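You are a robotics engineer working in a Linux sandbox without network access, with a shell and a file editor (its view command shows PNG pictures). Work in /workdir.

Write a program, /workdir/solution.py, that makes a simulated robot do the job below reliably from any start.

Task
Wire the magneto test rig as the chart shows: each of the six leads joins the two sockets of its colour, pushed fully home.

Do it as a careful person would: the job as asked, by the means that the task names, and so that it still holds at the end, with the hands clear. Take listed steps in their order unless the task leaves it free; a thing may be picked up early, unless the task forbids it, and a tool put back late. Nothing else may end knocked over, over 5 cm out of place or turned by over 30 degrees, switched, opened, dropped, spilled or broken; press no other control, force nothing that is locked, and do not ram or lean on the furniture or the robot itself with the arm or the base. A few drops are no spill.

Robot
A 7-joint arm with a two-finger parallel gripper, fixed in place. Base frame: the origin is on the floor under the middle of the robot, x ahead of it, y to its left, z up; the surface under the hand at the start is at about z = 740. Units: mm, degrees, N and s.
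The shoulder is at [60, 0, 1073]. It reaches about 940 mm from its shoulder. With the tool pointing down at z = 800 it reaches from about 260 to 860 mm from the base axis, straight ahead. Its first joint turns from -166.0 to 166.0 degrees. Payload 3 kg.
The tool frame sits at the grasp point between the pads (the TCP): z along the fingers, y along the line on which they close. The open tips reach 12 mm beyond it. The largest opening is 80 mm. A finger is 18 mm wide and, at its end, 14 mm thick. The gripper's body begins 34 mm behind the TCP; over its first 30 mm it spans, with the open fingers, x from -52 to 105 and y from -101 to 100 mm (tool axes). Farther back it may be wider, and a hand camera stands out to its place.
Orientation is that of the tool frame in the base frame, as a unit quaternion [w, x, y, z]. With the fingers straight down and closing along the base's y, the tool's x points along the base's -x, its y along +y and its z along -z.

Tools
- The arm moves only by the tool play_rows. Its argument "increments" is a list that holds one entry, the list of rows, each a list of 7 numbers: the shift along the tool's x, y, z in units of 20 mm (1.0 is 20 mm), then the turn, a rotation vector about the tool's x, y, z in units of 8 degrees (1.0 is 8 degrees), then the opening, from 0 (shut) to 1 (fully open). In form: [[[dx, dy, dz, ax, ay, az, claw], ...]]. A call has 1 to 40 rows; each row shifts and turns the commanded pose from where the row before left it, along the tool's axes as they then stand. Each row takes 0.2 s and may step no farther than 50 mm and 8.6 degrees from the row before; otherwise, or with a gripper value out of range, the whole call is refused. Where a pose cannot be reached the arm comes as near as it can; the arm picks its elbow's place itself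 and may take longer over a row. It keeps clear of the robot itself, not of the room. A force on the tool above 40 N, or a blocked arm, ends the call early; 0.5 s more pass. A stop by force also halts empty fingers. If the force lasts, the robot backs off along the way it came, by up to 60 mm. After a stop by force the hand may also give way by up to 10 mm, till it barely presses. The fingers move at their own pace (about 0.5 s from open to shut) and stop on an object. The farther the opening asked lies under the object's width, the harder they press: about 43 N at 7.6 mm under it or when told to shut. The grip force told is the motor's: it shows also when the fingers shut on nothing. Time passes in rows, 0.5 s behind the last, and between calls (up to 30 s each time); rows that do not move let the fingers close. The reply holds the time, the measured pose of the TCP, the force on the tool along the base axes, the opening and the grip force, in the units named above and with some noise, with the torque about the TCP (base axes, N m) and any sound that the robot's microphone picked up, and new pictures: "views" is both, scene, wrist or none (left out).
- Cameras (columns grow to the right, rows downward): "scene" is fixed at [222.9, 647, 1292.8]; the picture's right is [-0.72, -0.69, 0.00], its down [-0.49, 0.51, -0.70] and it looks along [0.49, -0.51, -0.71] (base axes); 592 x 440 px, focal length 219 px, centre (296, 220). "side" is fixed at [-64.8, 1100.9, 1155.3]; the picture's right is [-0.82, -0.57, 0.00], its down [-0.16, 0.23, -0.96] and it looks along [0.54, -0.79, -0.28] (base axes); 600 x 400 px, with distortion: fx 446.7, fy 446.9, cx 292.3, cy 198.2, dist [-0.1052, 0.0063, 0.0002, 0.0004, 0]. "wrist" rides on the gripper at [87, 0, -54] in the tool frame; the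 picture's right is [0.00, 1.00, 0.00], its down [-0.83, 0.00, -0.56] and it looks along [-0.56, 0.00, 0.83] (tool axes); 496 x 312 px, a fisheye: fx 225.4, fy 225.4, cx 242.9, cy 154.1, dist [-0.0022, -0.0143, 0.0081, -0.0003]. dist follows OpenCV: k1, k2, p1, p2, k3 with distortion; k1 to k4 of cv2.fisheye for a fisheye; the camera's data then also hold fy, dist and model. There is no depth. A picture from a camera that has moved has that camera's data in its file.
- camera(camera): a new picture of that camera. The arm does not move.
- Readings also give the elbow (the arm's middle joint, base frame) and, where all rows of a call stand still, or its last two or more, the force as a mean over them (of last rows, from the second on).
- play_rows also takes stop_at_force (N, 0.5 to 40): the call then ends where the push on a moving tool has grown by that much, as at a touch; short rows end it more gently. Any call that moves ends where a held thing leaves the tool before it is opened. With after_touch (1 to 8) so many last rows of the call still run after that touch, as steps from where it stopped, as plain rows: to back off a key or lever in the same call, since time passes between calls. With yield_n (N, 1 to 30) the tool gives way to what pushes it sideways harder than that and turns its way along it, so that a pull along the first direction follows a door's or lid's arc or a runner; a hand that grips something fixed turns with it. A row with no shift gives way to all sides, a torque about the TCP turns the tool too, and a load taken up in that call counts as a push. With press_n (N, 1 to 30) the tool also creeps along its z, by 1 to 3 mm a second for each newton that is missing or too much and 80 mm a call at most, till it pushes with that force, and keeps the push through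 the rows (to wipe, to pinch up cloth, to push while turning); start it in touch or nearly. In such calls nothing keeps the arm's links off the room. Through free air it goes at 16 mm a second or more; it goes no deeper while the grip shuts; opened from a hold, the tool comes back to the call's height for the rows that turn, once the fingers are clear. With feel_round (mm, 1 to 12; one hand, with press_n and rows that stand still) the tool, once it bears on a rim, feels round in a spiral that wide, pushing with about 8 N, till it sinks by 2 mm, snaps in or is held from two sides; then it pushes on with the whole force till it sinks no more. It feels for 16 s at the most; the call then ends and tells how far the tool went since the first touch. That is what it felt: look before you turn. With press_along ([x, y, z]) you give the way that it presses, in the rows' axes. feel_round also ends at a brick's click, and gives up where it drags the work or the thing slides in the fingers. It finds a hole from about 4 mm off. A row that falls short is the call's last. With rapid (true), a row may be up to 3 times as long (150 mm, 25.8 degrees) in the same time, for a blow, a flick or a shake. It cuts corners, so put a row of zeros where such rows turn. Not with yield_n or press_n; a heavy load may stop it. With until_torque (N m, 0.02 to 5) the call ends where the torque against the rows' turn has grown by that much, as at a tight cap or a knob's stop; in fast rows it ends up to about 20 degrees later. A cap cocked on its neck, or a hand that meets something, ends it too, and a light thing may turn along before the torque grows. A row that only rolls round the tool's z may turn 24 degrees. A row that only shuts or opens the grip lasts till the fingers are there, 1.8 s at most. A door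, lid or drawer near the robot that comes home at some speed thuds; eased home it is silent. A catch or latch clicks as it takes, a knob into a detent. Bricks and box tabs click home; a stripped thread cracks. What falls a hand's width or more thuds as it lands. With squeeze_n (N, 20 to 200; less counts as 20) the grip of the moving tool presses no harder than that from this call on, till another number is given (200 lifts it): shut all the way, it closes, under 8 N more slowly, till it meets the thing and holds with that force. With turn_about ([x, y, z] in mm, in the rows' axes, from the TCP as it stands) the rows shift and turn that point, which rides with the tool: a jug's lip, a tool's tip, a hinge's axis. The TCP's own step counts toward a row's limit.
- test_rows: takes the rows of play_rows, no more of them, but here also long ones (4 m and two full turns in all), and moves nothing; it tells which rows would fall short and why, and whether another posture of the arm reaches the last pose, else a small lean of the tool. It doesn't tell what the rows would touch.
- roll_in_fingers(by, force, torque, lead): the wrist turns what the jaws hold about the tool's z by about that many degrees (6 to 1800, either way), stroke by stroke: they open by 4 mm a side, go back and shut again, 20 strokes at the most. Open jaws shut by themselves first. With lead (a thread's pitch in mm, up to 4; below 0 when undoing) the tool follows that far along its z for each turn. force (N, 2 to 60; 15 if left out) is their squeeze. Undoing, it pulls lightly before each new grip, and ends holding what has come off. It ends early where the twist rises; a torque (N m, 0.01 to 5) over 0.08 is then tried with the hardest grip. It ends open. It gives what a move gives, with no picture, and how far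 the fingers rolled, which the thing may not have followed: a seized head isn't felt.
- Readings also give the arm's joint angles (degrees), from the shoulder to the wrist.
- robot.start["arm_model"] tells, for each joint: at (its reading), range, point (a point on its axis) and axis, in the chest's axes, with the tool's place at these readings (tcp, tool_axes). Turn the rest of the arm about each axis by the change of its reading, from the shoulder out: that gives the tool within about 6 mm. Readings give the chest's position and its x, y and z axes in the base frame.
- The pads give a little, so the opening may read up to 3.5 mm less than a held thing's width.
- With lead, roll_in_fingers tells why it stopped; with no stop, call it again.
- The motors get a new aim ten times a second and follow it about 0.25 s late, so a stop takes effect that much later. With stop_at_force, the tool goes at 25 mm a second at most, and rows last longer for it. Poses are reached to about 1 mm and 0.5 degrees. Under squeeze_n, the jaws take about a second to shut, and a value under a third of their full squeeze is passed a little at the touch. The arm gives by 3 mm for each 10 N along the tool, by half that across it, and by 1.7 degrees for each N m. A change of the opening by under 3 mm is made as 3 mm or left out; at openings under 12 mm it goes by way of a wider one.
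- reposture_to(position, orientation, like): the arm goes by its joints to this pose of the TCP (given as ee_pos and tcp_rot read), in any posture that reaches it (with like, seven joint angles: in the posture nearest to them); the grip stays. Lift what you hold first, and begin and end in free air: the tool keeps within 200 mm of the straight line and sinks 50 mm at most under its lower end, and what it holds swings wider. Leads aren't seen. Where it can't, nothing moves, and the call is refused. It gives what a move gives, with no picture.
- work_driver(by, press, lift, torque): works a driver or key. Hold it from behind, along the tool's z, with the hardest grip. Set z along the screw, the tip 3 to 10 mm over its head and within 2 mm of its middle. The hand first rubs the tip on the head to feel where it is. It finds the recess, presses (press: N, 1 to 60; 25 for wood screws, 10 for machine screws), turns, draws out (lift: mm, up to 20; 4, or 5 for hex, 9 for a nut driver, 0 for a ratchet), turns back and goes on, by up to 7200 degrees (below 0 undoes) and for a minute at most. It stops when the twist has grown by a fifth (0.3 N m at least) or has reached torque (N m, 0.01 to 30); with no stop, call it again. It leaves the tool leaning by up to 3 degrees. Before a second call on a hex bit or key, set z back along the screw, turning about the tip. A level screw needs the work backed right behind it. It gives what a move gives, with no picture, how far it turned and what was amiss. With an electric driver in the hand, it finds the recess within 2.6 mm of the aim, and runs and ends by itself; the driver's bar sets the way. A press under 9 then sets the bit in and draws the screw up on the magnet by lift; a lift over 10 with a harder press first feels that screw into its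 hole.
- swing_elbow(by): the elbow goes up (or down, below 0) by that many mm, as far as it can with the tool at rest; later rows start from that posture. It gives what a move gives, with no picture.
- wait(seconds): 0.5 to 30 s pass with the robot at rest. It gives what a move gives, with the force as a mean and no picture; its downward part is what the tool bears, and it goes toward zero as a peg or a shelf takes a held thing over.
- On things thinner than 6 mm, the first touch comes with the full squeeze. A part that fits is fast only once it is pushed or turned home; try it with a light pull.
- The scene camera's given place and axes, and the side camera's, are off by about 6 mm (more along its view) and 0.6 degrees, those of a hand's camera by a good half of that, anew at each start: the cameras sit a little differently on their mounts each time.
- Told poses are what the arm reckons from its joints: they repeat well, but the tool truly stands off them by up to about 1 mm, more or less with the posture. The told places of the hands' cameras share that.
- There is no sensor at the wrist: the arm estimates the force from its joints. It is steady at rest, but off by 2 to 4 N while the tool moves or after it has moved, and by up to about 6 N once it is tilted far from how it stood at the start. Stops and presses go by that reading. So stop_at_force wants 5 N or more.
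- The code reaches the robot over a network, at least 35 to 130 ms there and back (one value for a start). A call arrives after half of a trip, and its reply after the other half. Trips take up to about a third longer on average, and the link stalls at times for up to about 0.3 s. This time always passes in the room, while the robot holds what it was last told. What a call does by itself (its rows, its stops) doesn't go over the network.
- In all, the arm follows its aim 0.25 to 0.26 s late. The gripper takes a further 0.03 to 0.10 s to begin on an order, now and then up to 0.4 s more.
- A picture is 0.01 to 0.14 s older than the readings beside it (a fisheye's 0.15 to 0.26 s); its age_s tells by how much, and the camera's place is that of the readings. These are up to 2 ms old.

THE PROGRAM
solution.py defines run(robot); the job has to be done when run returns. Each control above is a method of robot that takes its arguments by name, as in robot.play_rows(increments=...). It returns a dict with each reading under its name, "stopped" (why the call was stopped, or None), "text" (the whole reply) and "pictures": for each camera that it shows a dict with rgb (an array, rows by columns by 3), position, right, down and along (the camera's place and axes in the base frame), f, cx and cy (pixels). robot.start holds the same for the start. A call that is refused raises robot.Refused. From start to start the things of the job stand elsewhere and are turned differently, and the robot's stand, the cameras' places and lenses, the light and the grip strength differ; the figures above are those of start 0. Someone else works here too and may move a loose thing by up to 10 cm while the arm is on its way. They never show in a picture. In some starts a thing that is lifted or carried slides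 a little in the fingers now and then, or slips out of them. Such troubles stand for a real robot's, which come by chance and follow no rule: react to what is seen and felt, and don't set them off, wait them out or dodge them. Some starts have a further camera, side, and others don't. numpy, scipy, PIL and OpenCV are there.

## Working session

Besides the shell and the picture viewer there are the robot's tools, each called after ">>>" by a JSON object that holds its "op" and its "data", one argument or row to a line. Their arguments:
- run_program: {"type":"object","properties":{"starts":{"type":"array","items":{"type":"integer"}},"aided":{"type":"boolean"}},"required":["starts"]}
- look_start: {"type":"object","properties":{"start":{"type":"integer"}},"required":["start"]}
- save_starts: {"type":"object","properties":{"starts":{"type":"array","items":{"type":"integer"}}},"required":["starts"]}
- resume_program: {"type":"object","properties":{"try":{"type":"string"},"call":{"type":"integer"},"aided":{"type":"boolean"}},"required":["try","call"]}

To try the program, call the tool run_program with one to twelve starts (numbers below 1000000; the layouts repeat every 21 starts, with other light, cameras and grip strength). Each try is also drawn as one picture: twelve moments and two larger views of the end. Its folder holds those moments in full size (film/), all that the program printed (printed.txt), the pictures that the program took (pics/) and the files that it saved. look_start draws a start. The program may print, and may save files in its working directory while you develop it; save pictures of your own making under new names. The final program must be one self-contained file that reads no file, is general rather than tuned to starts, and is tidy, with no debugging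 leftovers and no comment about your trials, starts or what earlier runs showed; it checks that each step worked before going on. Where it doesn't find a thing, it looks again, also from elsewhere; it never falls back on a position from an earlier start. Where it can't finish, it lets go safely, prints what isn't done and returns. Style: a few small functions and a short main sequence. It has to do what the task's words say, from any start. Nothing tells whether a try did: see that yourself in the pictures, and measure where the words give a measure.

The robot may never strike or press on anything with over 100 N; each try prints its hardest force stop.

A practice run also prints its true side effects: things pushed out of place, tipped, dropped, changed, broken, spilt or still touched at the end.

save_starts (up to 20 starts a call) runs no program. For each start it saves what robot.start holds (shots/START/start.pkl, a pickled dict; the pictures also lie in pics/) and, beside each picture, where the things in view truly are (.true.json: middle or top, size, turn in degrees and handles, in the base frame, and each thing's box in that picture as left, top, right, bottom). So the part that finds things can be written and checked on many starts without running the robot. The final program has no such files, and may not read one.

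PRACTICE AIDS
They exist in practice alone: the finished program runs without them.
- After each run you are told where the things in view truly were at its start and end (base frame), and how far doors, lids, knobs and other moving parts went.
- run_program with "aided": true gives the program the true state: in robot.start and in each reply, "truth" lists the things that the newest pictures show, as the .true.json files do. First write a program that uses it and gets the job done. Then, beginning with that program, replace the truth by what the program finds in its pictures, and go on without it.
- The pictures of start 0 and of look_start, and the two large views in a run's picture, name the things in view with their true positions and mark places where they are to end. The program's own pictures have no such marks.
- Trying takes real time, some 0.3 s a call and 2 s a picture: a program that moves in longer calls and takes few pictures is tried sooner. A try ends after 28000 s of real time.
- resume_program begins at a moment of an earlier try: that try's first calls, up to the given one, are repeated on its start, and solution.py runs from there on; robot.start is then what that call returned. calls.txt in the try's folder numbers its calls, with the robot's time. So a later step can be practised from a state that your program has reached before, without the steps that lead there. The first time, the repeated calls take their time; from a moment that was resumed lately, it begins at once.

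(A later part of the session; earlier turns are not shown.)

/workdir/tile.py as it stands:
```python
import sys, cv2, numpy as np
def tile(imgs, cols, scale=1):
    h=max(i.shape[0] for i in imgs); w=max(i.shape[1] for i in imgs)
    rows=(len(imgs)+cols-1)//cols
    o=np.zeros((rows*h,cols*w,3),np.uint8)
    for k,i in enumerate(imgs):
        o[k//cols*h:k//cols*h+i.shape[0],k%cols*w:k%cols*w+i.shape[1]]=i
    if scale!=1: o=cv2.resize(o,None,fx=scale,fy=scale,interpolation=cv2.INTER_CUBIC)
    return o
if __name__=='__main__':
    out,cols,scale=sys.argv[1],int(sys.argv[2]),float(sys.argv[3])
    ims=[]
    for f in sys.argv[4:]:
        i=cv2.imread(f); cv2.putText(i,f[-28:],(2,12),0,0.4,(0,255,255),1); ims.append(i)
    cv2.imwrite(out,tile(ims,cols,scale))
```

```bash
cd /workdir; python3 tile.py v/a.png 3 1 shots/{9,10,11,12,13,14,15,16,17,18,19,20}/pics/000_scene.png
python3 tile.py v/b.png 3 1.2 shots/{12,13,14,15,16,17,18,19,20}/pics/000_wrist.png
python3 - <<'E'
import pickle,json
for s in range(21):
    d=pickle.load(open(f'shots/{s}/start.pkl','rb'))
    p=d['pictures']
    print(s,[ (c,p[c]['position'].round().tolist(),round(p[c]['f']),p[c]['rgb'].shape[:2],p[c].get('model')) for c in ('scene','side')], p['wrist']['cx'],p['wrist']['cy'],p['wrist']['dist'], (p['wrist']['position']-d['ee_pos']).round(1), p['wrist']['along'])
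E
```

```text
0 [('scene', [223.0, 647.0, 1293.0], 219, (440, 592), None), ('side', [-65.0, 1101.0, 1155.0], 447, (400, 600), 'radial')] 242.9 154.1 [-0.0022 -0.0143  0.0081 -0.0003] [-86.2   0.3  54. ] [ 5.622e-01  6.000e-04 -8.270e-01]
1 [('scene', [53.0, -646.0, 1453.0], 222, (440, 592), None), ('side', [39.0, -439.0, 1518.0], 369, (400, 600), 'radial')] 242.9 154.1 [-0.0022 -0.0143  0.0081 -0.0003] [-85.9  -0.3  54.1] [ 5.618e-01 -5.000e-04 -8.273e-01]
2 [('scene', [220.0, -496.0, 1293.0], 257, (440, 592), None), ('side', [-288.0, 986.0, 1185.0], 467, (400, 600), 'radial')] 242.9 154.1 [-0.0022 -0.0143  0.0081 -0.0003] [-87.2   0.3  53.7] [ 5.618e-01  3.000e-04 -8.273e-01]
3 [('scene', [401.0, -645.0, 1294.0], 234, (440, 592), None), ('side', [7.0, 1133.0, 1110.0], 434, (400, 600), 'radial')] 242.9 154.1 [-0.0022 -0.0143  0.0081 -0.0003] [-86.1   0.3  54. ] [ 0.5627  0.0009 -0.8266]
4 [('scene', [222.0, 500.0, 1452.0], 270, (440, 592), None), ('side', [-11.0, 1244.0, 1764.0], 497, (400, 600), 'radial')] 242.9 154.1 [-0.0022 -0.0143  0.0081 -0.0003] [-86.8  -0.7  54.4] [ 0.5629 -0.0024 -0.8266]
5 [('scene', [222.0, 645.0, 1454.0], 260, (440, 592), None), ('side', [778.0, 678.0, 1454.0], 399, (400, 600), 'radial')] 242.9 154.1 [-0.0022 -0.0143  0.0081 -0.0003] [-86.8   0.9  54.3] [ 0.5619 -0.0011 -0.8272]
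6 [('scene', [54.0, -648.0, 1454.0], 224, (440, 592), None), ('side', [347.0, -341.0, 1743.0], 360, (400, 600), 'radial')] 242.9 154.1 [-0.0022 -0.0143  0.0081 -0.0003] [-86.2   0.4  54. ] [ 0.562  -0.0019 -0.8271]
7 [('scene', [224.0, -647.0, 1454.0], 244, (440, 592), None), ('side', [-428.0, 469.0, 1143.0], 454, (400, 600), 'radial')] 242.9 154.1 [-0.0022 -0.0143  0.0081 -0.0003] [-87.1   0.3  53.8] [ 5.631e-01  2.000e-04 -8.264e-01]
8 [('scene', [53.0, -496.0, 1294.0], 251, (440, 592), None), ('side', [-177.0, 783.0, 1529.0], 392, (400, 600), 'radial')] 242.9 154.1 [-0.0022 -0.0143  0.0081 -0.0003] [-86.6  -0.4  54.2] [ 5.623e-01 -3.000e-04 -8.269e-01]
9 [('scene', [55.0, -497.0, 1294.0], 223, (440, 592), None), ('side', [95.0, 1127.0, 1195.0], 423, (400, 600), 'radial')] 242.9 154.1 [-0.0022 -0.0143  0.0081 -0.0003] [-85.8   0.   54.2] [ 0.5631  0.001  -0.8264]
10 [('scene', [219.0, -645.0, 1454.0], 228, (440, 592), None), ('side', [-161.0, 1038.0, 1157.0], 457, (400, 600), 'radial')] 242.9 154.1 [-0.0022 -0.0143  0.0081 -0.0003] [-87.    0.3  54.2] [ 0.5633 -0.0013 -0.8262]
11 [('scene', [220.0, -495.0, 1294.0], 255, (440, 592), None), ('side', [177.0, 1169.0, 1121.0], 416, (400, 600), 'radial')] 242.9 154.1 [-0.0022 -0.0143  0.0081 -0.0003] [-87.2  -0.2  53.8] [ 0.5623  0.0019 -0.8269]
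12 [('scene', [223.0, 496.0, 1293.0], 286, (440, 592), None), ('side', [-322.0, -408.0, 1452.0], 395, (400, 600), 'radial')] 242.9 154.1 [-0.0022 -0.0143  0.0081 -0.0003] [-86.8   0.4  54.5] [ 5.616e-01  3.000e-04 -8.274e-01]
13 [('scene', [54.0, -647.0, 1454.0], 278, (440, 592), None), ('side', [-188.0, 1076.0, 1100.0], 475, (400, 600), 'radial')] 242.9 154.1 [-0.0022 -0.0143  0.0081 -0.0003] [-87.3  -0.1  54.1] [ 5.632e-01 -5.000e-04 -8.264e-01]
14 [('scene', [221.0, 498.0, 1292.0], 198, (440, 592), None), ('side', [-390.0, 688.0, 1202.0], 437, (400, 600), 'radial')] 242.9 154.1 [-0.0022 -0.0143  0.0081 -0.0003] [-85.9  -0.2  54.4] [ 5.617e-01 -3.000e-04 -8.274e-01]
15 [('scene', [218.0, 648.0, 1452.0], 198, (440, 592), None), ('side', [23.0, -326.0, 1641.0], 391, (400, 600), 'radial')] 242.9 154.1 [-0.0022 -0.0143  0.0081 -0.0003] [-86.3   0.2  54.4] [ 5.631e-01 -7.000e-04 -8.264e-01]
16 [('scene', [50.0, -645.0, 1454.0], 241, (440, 592), None), ('side', [94.0, 1115.0, 1110.0], 440, (400, 600), 'radial')] 242.9 154.1 [-0.0022 -0.0143  0.0081 -0.0003] [-86.    0.2  54.1] [ 5.624e-01  5.000e-04 -8.269e-01]
17 [('scene', [54.0, 648.0, 1453.0], 290, (440, 592), None), ('side', [2.0, 1031.0, 1114.0], 457, (400, 600), 'radial')] 242.9 154.1 [-0.0022 -0.0143  0.0081 -0.0003] [-86.6  -0.4  54.2] [ 0.5623  0.0009 -0.8269]
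18 [('scene', [54.0, 498.0, 1293.0], 256, (440, 592), None), ('side', [22.0, 969.0, 1651.0], 363, (400, 600), 'radial')] 242.9 154.1 [-0.0022 -0.0143  0.0081 -0.0003] [-86.4   0.3  54.1] [ 0.5624  0.0009 -0.8269]
19 [('scene', [54.0, 648.0, 1453.0], 294, (440, 592), None), ('side', [-214.0, 848.0, 1111.0], 492, (400, 600), 'radial')] 242.9 154.1 [-0.0022 -0.0143  0.0081 -0.0003] [-86.9  -0.8  54.3] [ 5.617e-01 -4.000e-04 -8.274e-01]
20 [('scene', [223.0, 648.0, 1292.0], 246, (440, 592), None), ('side', [18.0, -501.0, 1486.0], 425, (400, 600), 'radial')] 242.9 154.1 [-0.0022 -0.0143  0.0081 -0.0003] [-87.2   0.4  54.3] [ 5.613e-01  6.000e-04 -8.276e-01]
```

View /workdir/v/a.png

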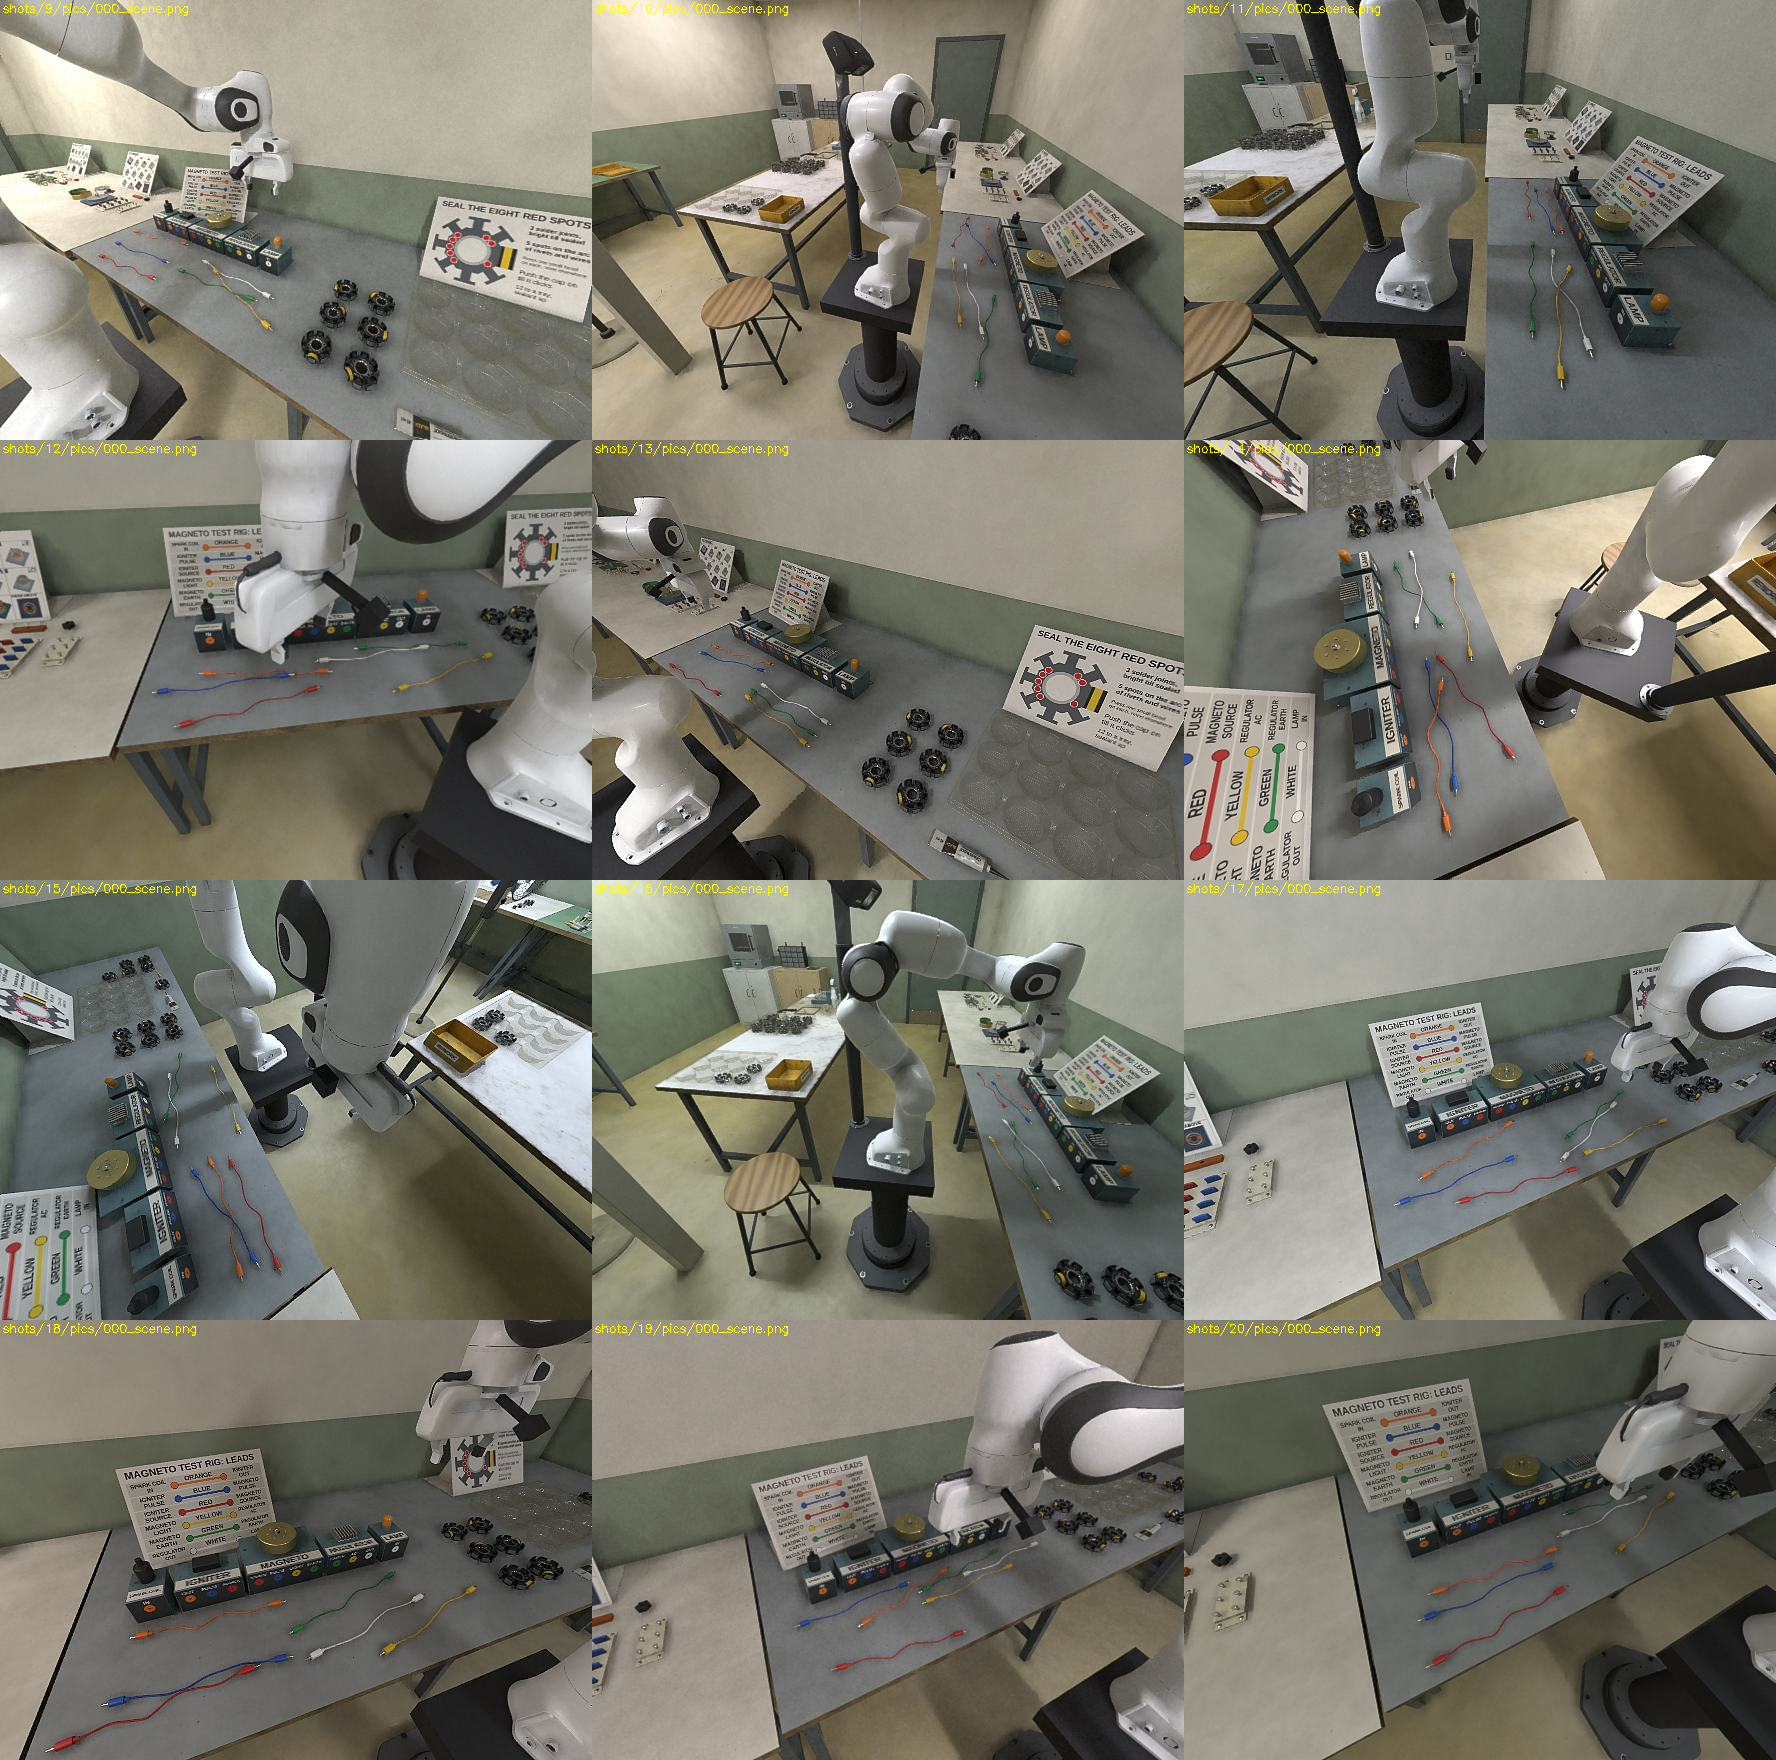

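View /workdir/v/b.png

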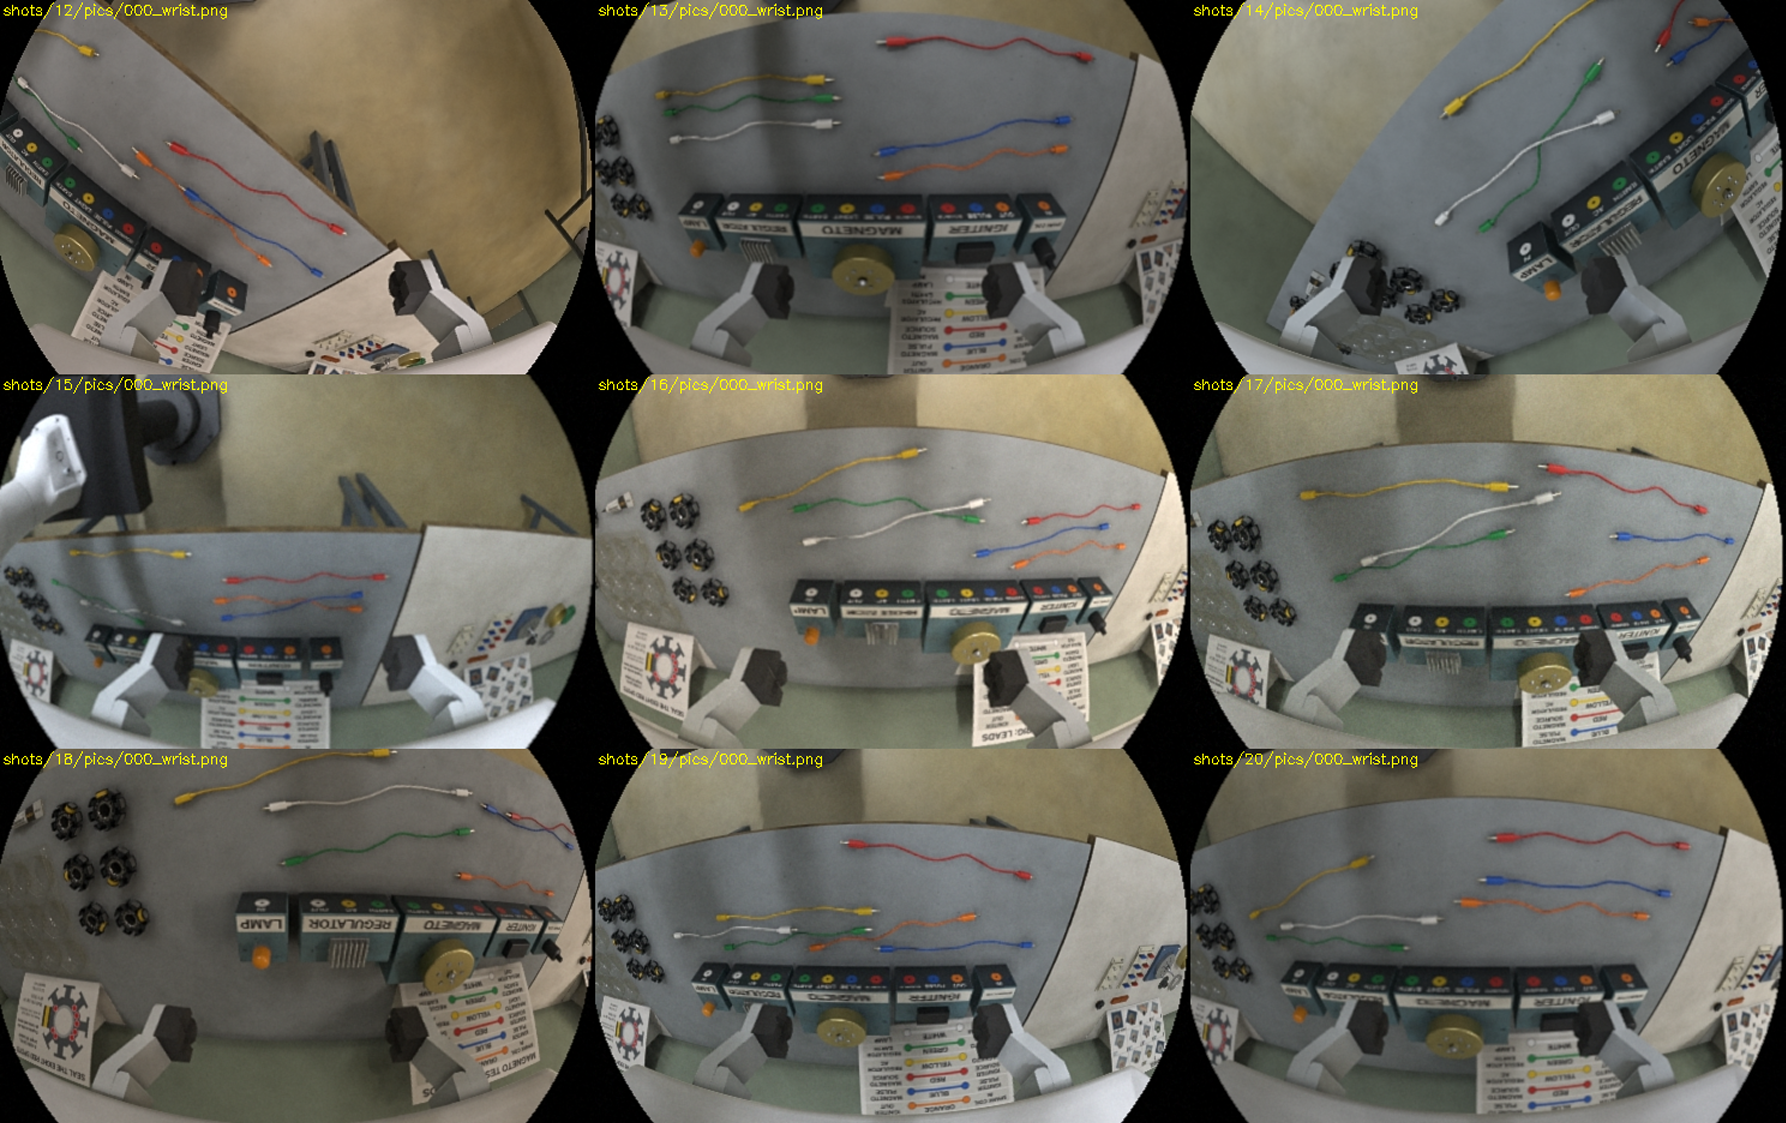

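```bash
cd /workdir; cat > geo.py <<'E'
import numpy as np, cv2, pickle, json
def ray(cam,uv):
    uv=np.atleast_2d(np.array(uv,float))
    K=np.array([[cam['f'],0,cam['cx']],[0,cam.get('fy',cam['f']),cam['cy']],[0,0,1]])
    if cam.get('model')=='fisheye':
        n=cv2.fisheye.undistortPoints(uv[:,None],K,np.array(cam['dist'],float))[:,0]
    elif cam.get('model')=='radial':
        n=cv2.undistortPoints(uv[:,None],K,np.array(cam['dist'],float))[:,0]
    else: n=(uv-K[:2,2])/cam['f']
    d=n[:,:1]*np.array(cam['right'])+n[:,1:]*np.array(cam['down'])+np.array(cam['along'])
    return d/np.linalg.norm(d,axis=1,keepdims=True)
def tri(obs):
    A=np.zeros((3,3));b=np.zeros(3)
    for cam,uv in obs:
        d=ray(cam,uv)[0];P=np.eye(3)-np.outer(d,d);A+=P;b+=P@np.array(cam['position'])
    return np.linalg.solve(A,b)
def onz(cam,uv,z):
    d=ray(cam,uv);p=np.array(cam['position']);return p+d*((z-p[2])/d[:,2:])
def start(s): return pickle.load(open(f'shots/{s}/start.pkl','rb'))
E
python3 - <<'E'
from geo import *
p=start(0)['pictures']
print(tri([(p['side'],(415/3-.33,845/3-.33)),(p['scene'],(182,299))]))
print(tri([(p['side'],(985/3-.33,584/3-.33)),(p['wrist'],(209,110))]))
for uv in [(365,932),(473,880),(500,865),(668,782),(678,778),(848,690),(855,688),(950,642),(958,638),(1004,615)]:
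    print(onz(p['side'],np.array(uv)/3-.33,740))
# rough far socket
for s,uv in [(3,(290,522-312)),(4,(800-496,533-312)),(6,(290,838-624)),(13,((1046-595)/1.2,206/1.2)),(15,(326/1.2,(649-374)/1.2)),(16,((1099-595)/1.2,(587-374)/1.2)),(17,((1683-1190)/1.2,(612-374)/1.2)),(19,((998-595)/1.2,(973-749)/1.2)),(20,((1626-1190)/1.2,(976-749)/1.2)),(12,(232/1.2,292/1.2))]:
    q=onz(start(s)['pictures']['wrist'],uv,785)[0]; print(s,q.round(),np.hypot(q[0]-60,q[1]).round())
E
```

```text
[577.4017585  665.70004745 789.21749695]
[576.22442849 -26.70375679 789.30976187]
[[586.1941597  698.51060063 740.        ]]
[[585.217049   616.34075404 740.        ]]
[[587.12072051 592.13740454 740.        ]]
[[587.68191373 429.20953172 740.        ]]
[[586.51922163 419.4165205  740.        ]]
[[592.50966739 190.50916359 740.        ]]
[[590.35188972 182.77413916 740.        ]]
[[588.98555368  22.54564639 740.        ]]
[[589.06011014   7.15952683 740.        ]]
[[589.49252009 -87.16019752 740.        ]]
3 [576. 617. 785.] 804.0
4 [616. 614. 785.] 829.0
6 [653. 567. 785.] 820.0
13 [579. 623. 785.] 811.0
15 [530. 610. 785.] 770.0
16 [688. 639. 785.] 896.0
17 [686. 564. 785.] 842.0
19 [661. 560. 785.] 822.0
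20 [616. 610. 785.] 825.0
12 [840. 104. 785.] 787.0
```

```bash
cd /workdir; cat > base.py <<'E'
import numpy as np, cv2, pickle, time
from scipy.spatial.transform import Rotation as Rot
def quat_R(q): return Rot.from_quat([q[1],q[2],q[3],q[0]]).as_matrix()
def R_quat(R):
    x,y,z,w=Rot.from_matrix(R).as_quat(); return [float(w),float(x),float(y),float(z)]
DOWN=np.diag([-1.,1,-1])
def tool_R(yaw,pitch=0,roll=0):
    return Rot.from_euler('ZXY',[yaw,roll,-pitch],degrees=True).as_matrix()@DOWN
class Arm:
    def __init__(s,robot):
        s.r=robot; s.last=robot.start; s.grip=1.0; s.log=[]
    @property
    def p(s): return np.array(s.last['ee_pos'],float)
    @property
    def R(s): return quat_R(s.last['tcp_rot'])
    def rows(s,way,step=40,turn=8,grip=None):
        p,R=s.p,s.R; out=[]
        g=s.grip if grip is None else grip
        for p1,R1 in way:
            p1=np.array(p1,float); R1=R if R1 is None else R1
            rv=Rot.from_matrix(R.T@R1).as_rotvec()
            n=max(1,int(np.ceil(max(np.linalg.norm(p1-p)/step,np.degrees(np.linalg.norm(rv))/turn))))
            d=(p1-p)/n; dR=Rot.from_rotvec(rv/n).as_matrix()
            for i in range(n):
                out.append([float(v) for v in (*(R.T@d/20),*(np.degrees(rv/n)/8),g)])
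                R=R@dR
            p=p1
        return out
    def play(s,rows,**kw):
        for i in range(0,len(rows),40):
            s.last=s.r.play_rows(increments=[rows[i:i+40]],**kw)
            if s.last['stopped']: break
        s.grip=rows[-1][6]
        return s.last
    def go(s,p,R=None,step=40,grip=None,**kw):
        r=s.play(s.rows([(p,R)],step=step,grip=grip),**kw)
        e=s.p-p
        print('go',np.round(p,1),'err',e.round(1),'rot',None if R is None else np.degrees(Rot.from_matrix(R.T@s.R).as_rotvec()).round(2),'F',r['contact_force'],'gap',r['finger_gap'],r['stopped'],'q',r['joint angles'],'t',r['clock'])
        return r
    def look(s,cam='wrist',tag=''):
        r=s.r.camera(camera=cam)
        pic=r['pictures'][cam]
        s.log.append(dict(tag=tag,pic=pic,p=s.p,R=s.R,q=s.last['joint angles'],truth=r.get('truth'),gap=s.last['finger_gap'],keys={k:v for k,v in r.items() if k not in('pictures','truth')}))
        return pic
    def save(s,name='log.pkl'): pickle.dump(s.log,open(name,'wb'))
E
cat base.py > solution.py; cat >> solution.py <<'E'
def run(robot):
    a=Arm(robot)
    print(robot.start.get('truth'))
    for p,yaw,pitch in [((450,100,950),0,0),((450,300,950),0,0),((450,500,950),0,0),((480,560,860),0,10),((500,420,840),0,10),((500,280,840),0,10),((500,130,840),0,10),((500,0,840),0,10),((500,0,840),30,10),((500,130,840),-30,10),((530,280,800),0,10),((540,280,790),0,0),((480,280,850),0,0),((450,280,850),0,30),((560,280,950),0,0),((660,280,950),0,-20)]:
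        a.go(np.array(p),tool_R(yaw,pitch))
        a.look()
    print(a.last['text'])
    print(a.log[-1]['keys'])
    a.go(np.array((379,369+20,850)),tool_R(90))
    a.look()
    a.go(np.array((379,369+10,790)),tool_R(90))
    a.look()
    print(a.log[-1]['truth'])
    a.look('side');a.look('scene')
    a.save()
E
```

```text
(no output)
```

>>> {"op": "run_program", "data": {
  "starts": [0],
  "aided": true
}}

```text
start 0: the program ran to its end; ended at 29 s after 38 calls; force stops 0; side effects: none; picture: runs/003_start0/film.png
truly, at the start (base frame, mm): orange lead middle [533.0, 577.0, 742.0]; orange plug middle [541.0, 742.0, 746.0], turned 20.0 degrees; orange plug middle [524.0, 412.0, 746.0], turned 32.0 degrees; blue lead middle [457.0, 466.0, 742.0]; blue plug middle [411.0, 625.0, 746.0], turned 179.0 degrees; blue plug middle [503.0, 308.0, 746.0], turned -179.0 degrees; red lead middle [331.0, 422.0, 742.0]; red plug middle [366.0, 583.0, 746.0], turned 6.0 degrees; red plug middle [296.0, 261.0, 746.0], turned 13.0 degrees; yellow lead middle [366.0, 28.0, 742.0]; yellow plug middle [346.0, 192.0, 746.0], turned 172.0 degrees; yellow plug middle [386.0, -136.0, 746.0], turned 173.0 degrees; green lead middle [391.0, 205.0, 744.0]; green plug middle [379.0, 369.0, 746.0], turned -166.0 degrees; green plug middle [422.0, 44.0, 746.0], turned -76.0 degrees; white lead middle [416.0, 122.0, 744.0]
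truly, at the end (base frame, mm): orange lead middle [533.0, 577.0, 742.0]; orange plug middle [541.0, 742.0, 746.0], turned 20.0 degrees; orange plug middle [524.0, 412.0, 746.0], turned 32.0 degrees; blue lead middle [457.0, 466.0, 742.0]; blue plug middle [411.0, 625.0, 746.0], turned 179.0 degrees; blue plug middle [503.0, 308.0, 746.0], turned -179.0 degrees; red lead middle [331.0, 422.0, 742.0]; red plug middle [366.0, 583.0, 746.0], turned 6.0 degrees; red plug middle [296.0, 261.0, 746.0], turned 13.0 degrees; yellow lead middle [366.0, 28.0, 742.0]; yellow plug middle [346.0, 192.0, 746.0], turned 172.0 degrees; yellow plug middle [386.0, -136.0, 746.0], turned 173.0 degrees; green lead middle [391.0, 205.0, 744.0]; green plug middle [379.0, 369.0, 746.0], turned -166.0 degrees; green plug middle [422.0, 44.0, 746.0], turned -76.0 degrees; white lead middle [416.0, 122.0, 744.0]
, 13.4, 20.6, -49.6] t 28.9
[{'name': 'orange lead', 'centre': [533.0, 577.0, 742.0], 'corners': [[525.0, 435.0, 746.0], [540.0, 719.0, 746.0], [540.0, 719.0, 746.0], [525.0, 435.0, 746.0]], 'top_z': 746.0}, {'name': 'orange plug', 'centre': [541.0, 742.0, 746.0], 'size': [12.0, 12.0, 50.0], 'yaw': 20.0, 'tilt': 90, 'foot_top_z': [740.0, 752.0]}, {'name': 'orange plug', 'centre': [524.0, 412.0, 746.0], 'size': [12.0, 12.0, 50.0], 'yaw': 32.0, 'tilt': 90, 'foot_top_z': [740.0, 752.0]}, {'name': 'blue lead', 'centre': [457.0, 466.0, 742.0], 'corners': [[497.0, 330.0, 746.0], [417.0, 603.0, 746.0], [417.0, 603.0, 746.0], [497.0, 330.0, 746.0]], 'top_z': 746.0}, {'name': 'blue plug', 'centre': [411.0, 625.0, 746.0], 'size': [12.0, 12.0, 50.0], 'yaw': 179.0, 'tilt': 90, 'foot_top_z': [740.0, 752.0]}, {'name': 'blue plug', 'centre': [503.0, 308.0, 746.0], 'size': [12.0, 12.0, 50.0], 'yaw':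 -179.0, 'tilt': 90, 'foot_top_z': [740.0, 752.0]}, {'name': 'red lead', 'centre': [331.0, 422.0, 742.0], 'corners': [[361.0, 561.0, 746.0], [361.0, 561.0, 746.0], [301.0, 283.0, 746.0], [301.0, 283.0, 746.0]], 'top_z': 746.0}, {'name': 'red plug', 'centre': [366.0, 583.0, 746.0], 'size': [12.0, 12.0, 50.0], 'yaw': 6.0, 'tilt': 90, 'foot_top_z': [740.0, 752.0]}, {'name': 'red plug', 'centre': [296.0, 261.0, 746.0], 'size': [12.0, 12.0, 50.0], 'yaw': 13.0, 'tilt': 90, 'foot_top_z': [740.0, 752.0]}, {'name': 'yellow lead', 'centre': [366.0, 28.0, 742.0], 'corners': [[383.0, -113.0, 746.0], [349.0, 169.0, 746.0], [349.0, 169.0, 746.0], [383.0, -113.0, 746.0]], 'top_z': 746.0}, {'name': 'yellow plug', 'centre': [346.0, 192.0, 746.0], 'size': [12.0, 12.0, 50.0], 'yaw': 172.0, 'tilt': 90, 'foot_top_z': [740.0, 752.0]}, {'name': 'yellow plug', 'centre': [386.0, -136.0, 746.0], 'size': [12.0, 12.0, 50.0], 'yaw': 173.0, 'tilt': 90, 'foot_top_z': [740.0, 752.0]}, {'name': 'green lead', 'centre': [391.0, 205.0, 744.0], 'corners': [[417.0, 66.0, 747.0], [379.0, 346.0, 746.0], [379.0, 346.0, 746.0], [417.0, 66.0, 747.0]], 'top_z': 747.0}, {'name': 'green plug', 'centre': [379.0, 369.0, 746.0], 'size': [12.0, 12.0, 50.0], 'yaw': -166.0, 'tilt': 90, 'foot_top_z': [740.0, 752.0]}, {'name': 'green plug', 'centre': [422.0, 44.0, 746.0], 'size': [12.0, 12.0, 50.0], 'yaw': -76.0, 'tilt': 88, 'foot_top_z': [739.0, 753.0]}, {'name': 'white lead', 'centre': [416.0, 122.0, 744.0], 'corners': [[451.0, -15.0, 746.0], [404.0, 261.0, 746.0], [404.0, 261.0, 746.0], [451.0, -15.0, 746.0]], 'top_z': 746.0}]
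```

```bash
cd /workdir; ls runs/003_start0 runs/003_start0/pics | head -40; cut -c1-300 runs/003_start0/printed.txt; cat runs/003_start0/calls.txt | head -8 | cut -c1-200; python3 tile.py v/a.png 3 1.3 $(ls runs/003_start0/pics/*wrist.png | head -13 | tail -12)
```

```text
runs/003_start0:
calls.txt
film
film.png
log.pkl
pics
printed.txt
solution.py

runs/003_start0/pics:
000_scene.json
000_scene.png
000_side.json
000_side.png
000_wrist.json
000_wrist.png
002_wrist.json
002_wrist.png
004_wrist.json
004_wrist.png
007_wrist.json
007_wrist.png
009_wrist.json
009_wrist.png
011_wrist.json
011_wrist.png
013_wrist.json
013_wrist.png
016_wrist.json
016_wrist.png
018_wrist.json
018_wrist.png
020_wrist.json
020_wrist.png
023_wrist.json
023_wrist.png
025_wrist.json
025_wrist.png
027_wrist.json
027_wrist.png
[{'name': 'orange lead', 'centre': [533.0, 577.0, 742.0], 'corners': [[525.0, 435.0, 746.0], [540.0, 719.0, 746.0], [540.0, 719.0, 746.0], [525.0, 435.0, 746.0]], 'top_z': 746.0}, {'name': 'orange plug', 'centre': [541.0, 742.0, 746.0], 'size': [12.0, 12.0, 50.0], 'yaw': 20.0, 'tilt': 90, 'foot_top_
go [450 100 950] err [-0.6  0.4 -0.5] rot [0.11 0.   0.11] F [1.1, -0.6, 0.1] gap 80.0 None q [8.1, -13.7, 6.7, 154.0, 2.4, 39.7, 12.8] t 1.6
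go [450 300 950] err [0.3 0.2 0.6] rot [0.11 0.   0.  ] F [0.4, -1.4, 1.0] gap 80.0 None q [17.4, 0.8, 20.2, 137.3, -0.5, 42.1, 38.0] t 3.3
go [450 500 950] err [-0.9  0.   0.8] rot [0.11 0.   0.  ] F [-0.4, -1.8, -0.7] gap 80.0 None q [30.8, 23.9, 23.4, 106.6, -11.8, 52.0, 59.7] t 5.0
go [480 560 860] err [ 1.  -0.2  0.3] rot [-0.12  0.13 -0.1 ] F [1.9, 0.1, 0.8] gap 80.0 None q [41.2, 39.8, 15.0, 95.3, -26.1, 42.6, 71.1] t 6.2
go [500 420 840] err [-1.1  0.3 -0.6] rot [-0.47 -0.1  -0.07] F [-0.2, -0.9, -0.3] gap 80.0 None q [31.2, 28.6, 12.5, 119.0, -27.4, 27.8, 65.5] t 7.6
go [500 280 840] err [-0.5 -0.3  1.2] rot [-0.09  0.02  0.24] F [-0.6, 1.2, -0.5] gap 80.0 None q [20.2, 17.8, 10.4, 137.6, -26.7, 18.0, 55.0] t 9.0
go [500 130 840] err [0.5 0.3 0.4] rot [ 0.21 -0.1  -0.25] F [-0.1, -0.1, 0.8] gap 80.0 None q [5.4, 10.9, 8.0, 150.2, -23.4, 10.1, 35.6] t 10.4
go [500   0 840] err [-0.3 -0.5 -0.2] rot [0.24 0.02 0.09] F [1.1, 1.5, -0.1] gap 80.0 None q [-13.7, 8.9, 11.1, 154.7, -11.9, 6.7, 9.0] t 11.8
go [500   0 840] err [-0.5  0.9  0.4] rot [-0.26 -0.16 -0.11] F [-1.4, -2.2, 0.4] gap 80.0 None q [-37.3, 10.4, 34.7, 154.1, -0.7, 8.9, -33.0] t 13.2
go [500 130 840] err [ 1.4 -0.4 -0.7] rot [ 0.35 -0.3   0.22] F [0.6, -1.2, -0.7] gap 80.0 None q [16.1, 11.0, -1.4, 148.0, -27.8, 15.6, 71.5] t 15.5
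go [530 280 800] err [-0.7  0.7  1.4] rot [-0.34  0.36  0.03] F [-0.6, 0.1, 0.0] gap 80.0 None q [20.5, 26.6, 8.0, 131.1, -29.8, 15.8, 55.5] t 17.0
go [540 280 790] err [ 0.4 -0.5 -0.6] rot [-0.11 -0.34 -0.11] F [-0.4, 0.7, 1.6] gap 80.0 None q [11.8, 31.0, 16.8, 124.5, -19.4, 26.7, 43.7] t 18.0
go [480 280 850] err [-1.  -0.8  0.3] rot [ 0.11 -0.23 -0.11] F [1.5, -0.4, 0.7] gap 80.0 None q [10.0, 16.4, 22.4, 136.6, -13.3, 28.8, 43.2] t 19.2
go [450 280 850] err [0.8 1.3 0.9] rot [0.01 0.34 0.47] F [0.2, -3.1, -2.0] gap 80.0 None q [102.0, 27.0, -59.4, 153.3, -5.7, -8.2, 56.0] t 21.9
go [560 280 950] err [ 0.7  0.1 -0.1] rot [ 0.23  0.23 -0.34] F [-0.3, -1.8, -1.5] gap 80.0 None q [65.1, 16.3, -37.0, 120.2, 13.0, 47.7, 19.9] t 23.4
go [660 280 950] err [-1.3 -0.3 -0.2] rot [ 0.02  0.04 -0.11] F [1.7, -0.1, -0.3] gap 80.0 None q [43.6, 42.3, -29.5, 76.9, 25.3, 85.8, 11.0] t 24.7
clock: 24.7
ee_pos: [658.7, 279.7, 949.8]
tcp_rot: [-0.174, -0.001, 0.985, 0.0]
contact_force: [1.7, -0.1, -0.3]
ft_torque: [-0.05, 0.16, 0.1]
finger_gap: 80.0
gripper_force: 0.1
joint angles: [43.6, 42.3, -29.5, 76.9, 25.3, 85.8, 11.0]
elbow: [280.9, 154.2, 1258.2]
joints allow a turn about the tool's z of: [120.0, -230.0]
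chest position: [0.1, -0.2, 1073.1]
chest axes: [[1.0, -0.0001, 0.0], [0.0001, 1.0, 0.0], [0.0, 0.0, 1.0]]
{'stopped': None, 'text': 'taken', 'taken': ''}
go [379 389 850] err [ 1.   1.4 -1.2] rot [0.57 0.08 0.16] F [1.5, -0.2, 0.9] gap 80.0 None q [67.2, 16.0, -15.6, 136.6, 8.1, 27.9, -44.7] t 27.9
go [379 379 790] err [0.4 0.8 0. ] rot [-0.16  0.    0.32] F [-0.2, -0.9, 0.2] gap 80.0 None q [62.9, 23.9, -11.1, 136.6, 13.4, 20.6, -49.6] t 28.9
[{'name': 'orange lead', 'centre': [533.0, 577.0, 742.0], 'corners': [[525.0, 435.0, 746.0], [540.0, 719.0, 746.0], [540.0, 719.0, 746.0], [525.0, 435.0, 746.0]], 'top_z': 746.0}, {'name': 'orange plug', 'centre': [541.0, 742.0, 746.0], 'size': [12.0, 12.0, 50.0], 'yaw': 20.0, 'tilt': 90, 'foot_top_
1 1.6 s play_rows
2 1.6 s camera
3 3.3 s play_rows
4 3.3 s camera
5 5.0 s play_rows
6 5.1 s camera
7 6.2 s play_rows
8 6.2 s camera
```

View /workdir/v/a.png

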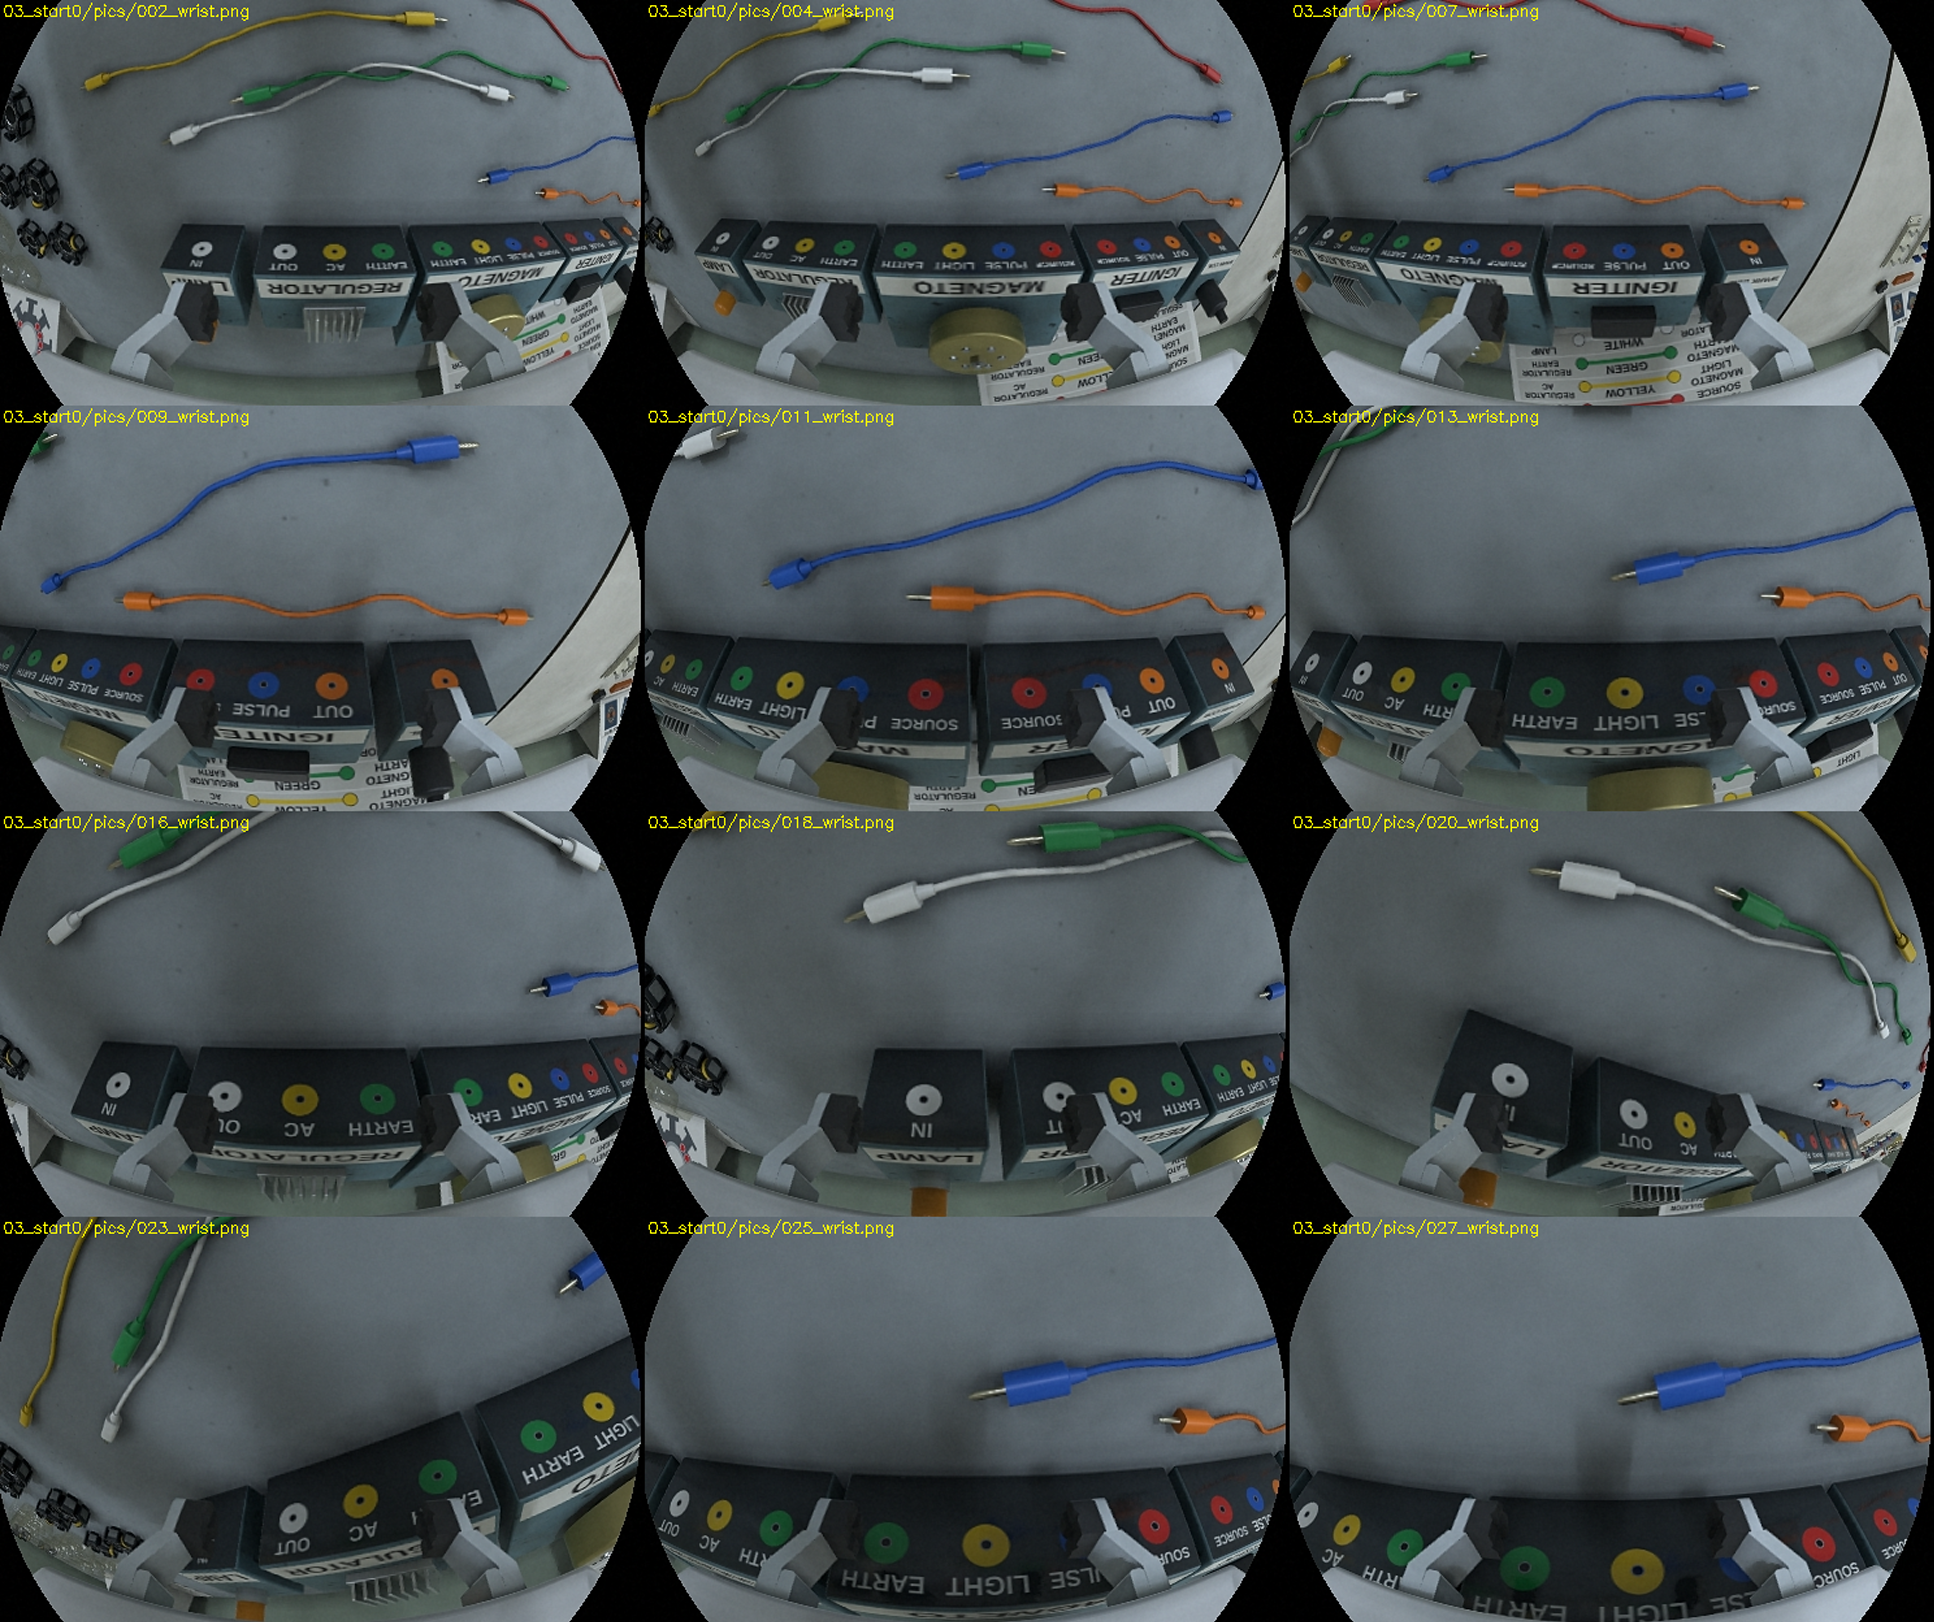

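```bash
cd /workdir; ls runs/003_start0/pics | tail -16 | grep png; python3 - <<'E'
import cv2,numpy as np,pickle
from tile import tile
L=pickle.load(open('runs/003_start0/log.pkl','rb'))
a=L[11]['pic']['rgb'][...,::-1]; b=L[17]['pic']['rgb'][...,::-1]
c=L[18]['pic']['rgb'][...,::-1]
cv2.imwrite('v/a.png',tile([cv2.resize(a[100:312,120:440],None,fx=3,fy=3,interpolation=cv2.INTER_CUBIC),cv2.resize(b[60:272,90:410],None,fx=3,fy=3,interpolation=cv2.INTER_CUBIC),cv2.resize(c[140:320,200:440],None,fx=4,fy=4,interpolation=cv2.INTER_CUBIC)[:636],cv2.resize(L[19]['pic']['rgb'][...,::-1][120:332,150:470],None,fx=3,fy=3,interpolation=cv2.INTER_CUBIC)],2))
E
```

```text
029_wrist.png
032_wrist.png
034_wrist.png
036_wrist.png
039_wrist.png
041_wrist.png
042_side.png
043_scene.png
```

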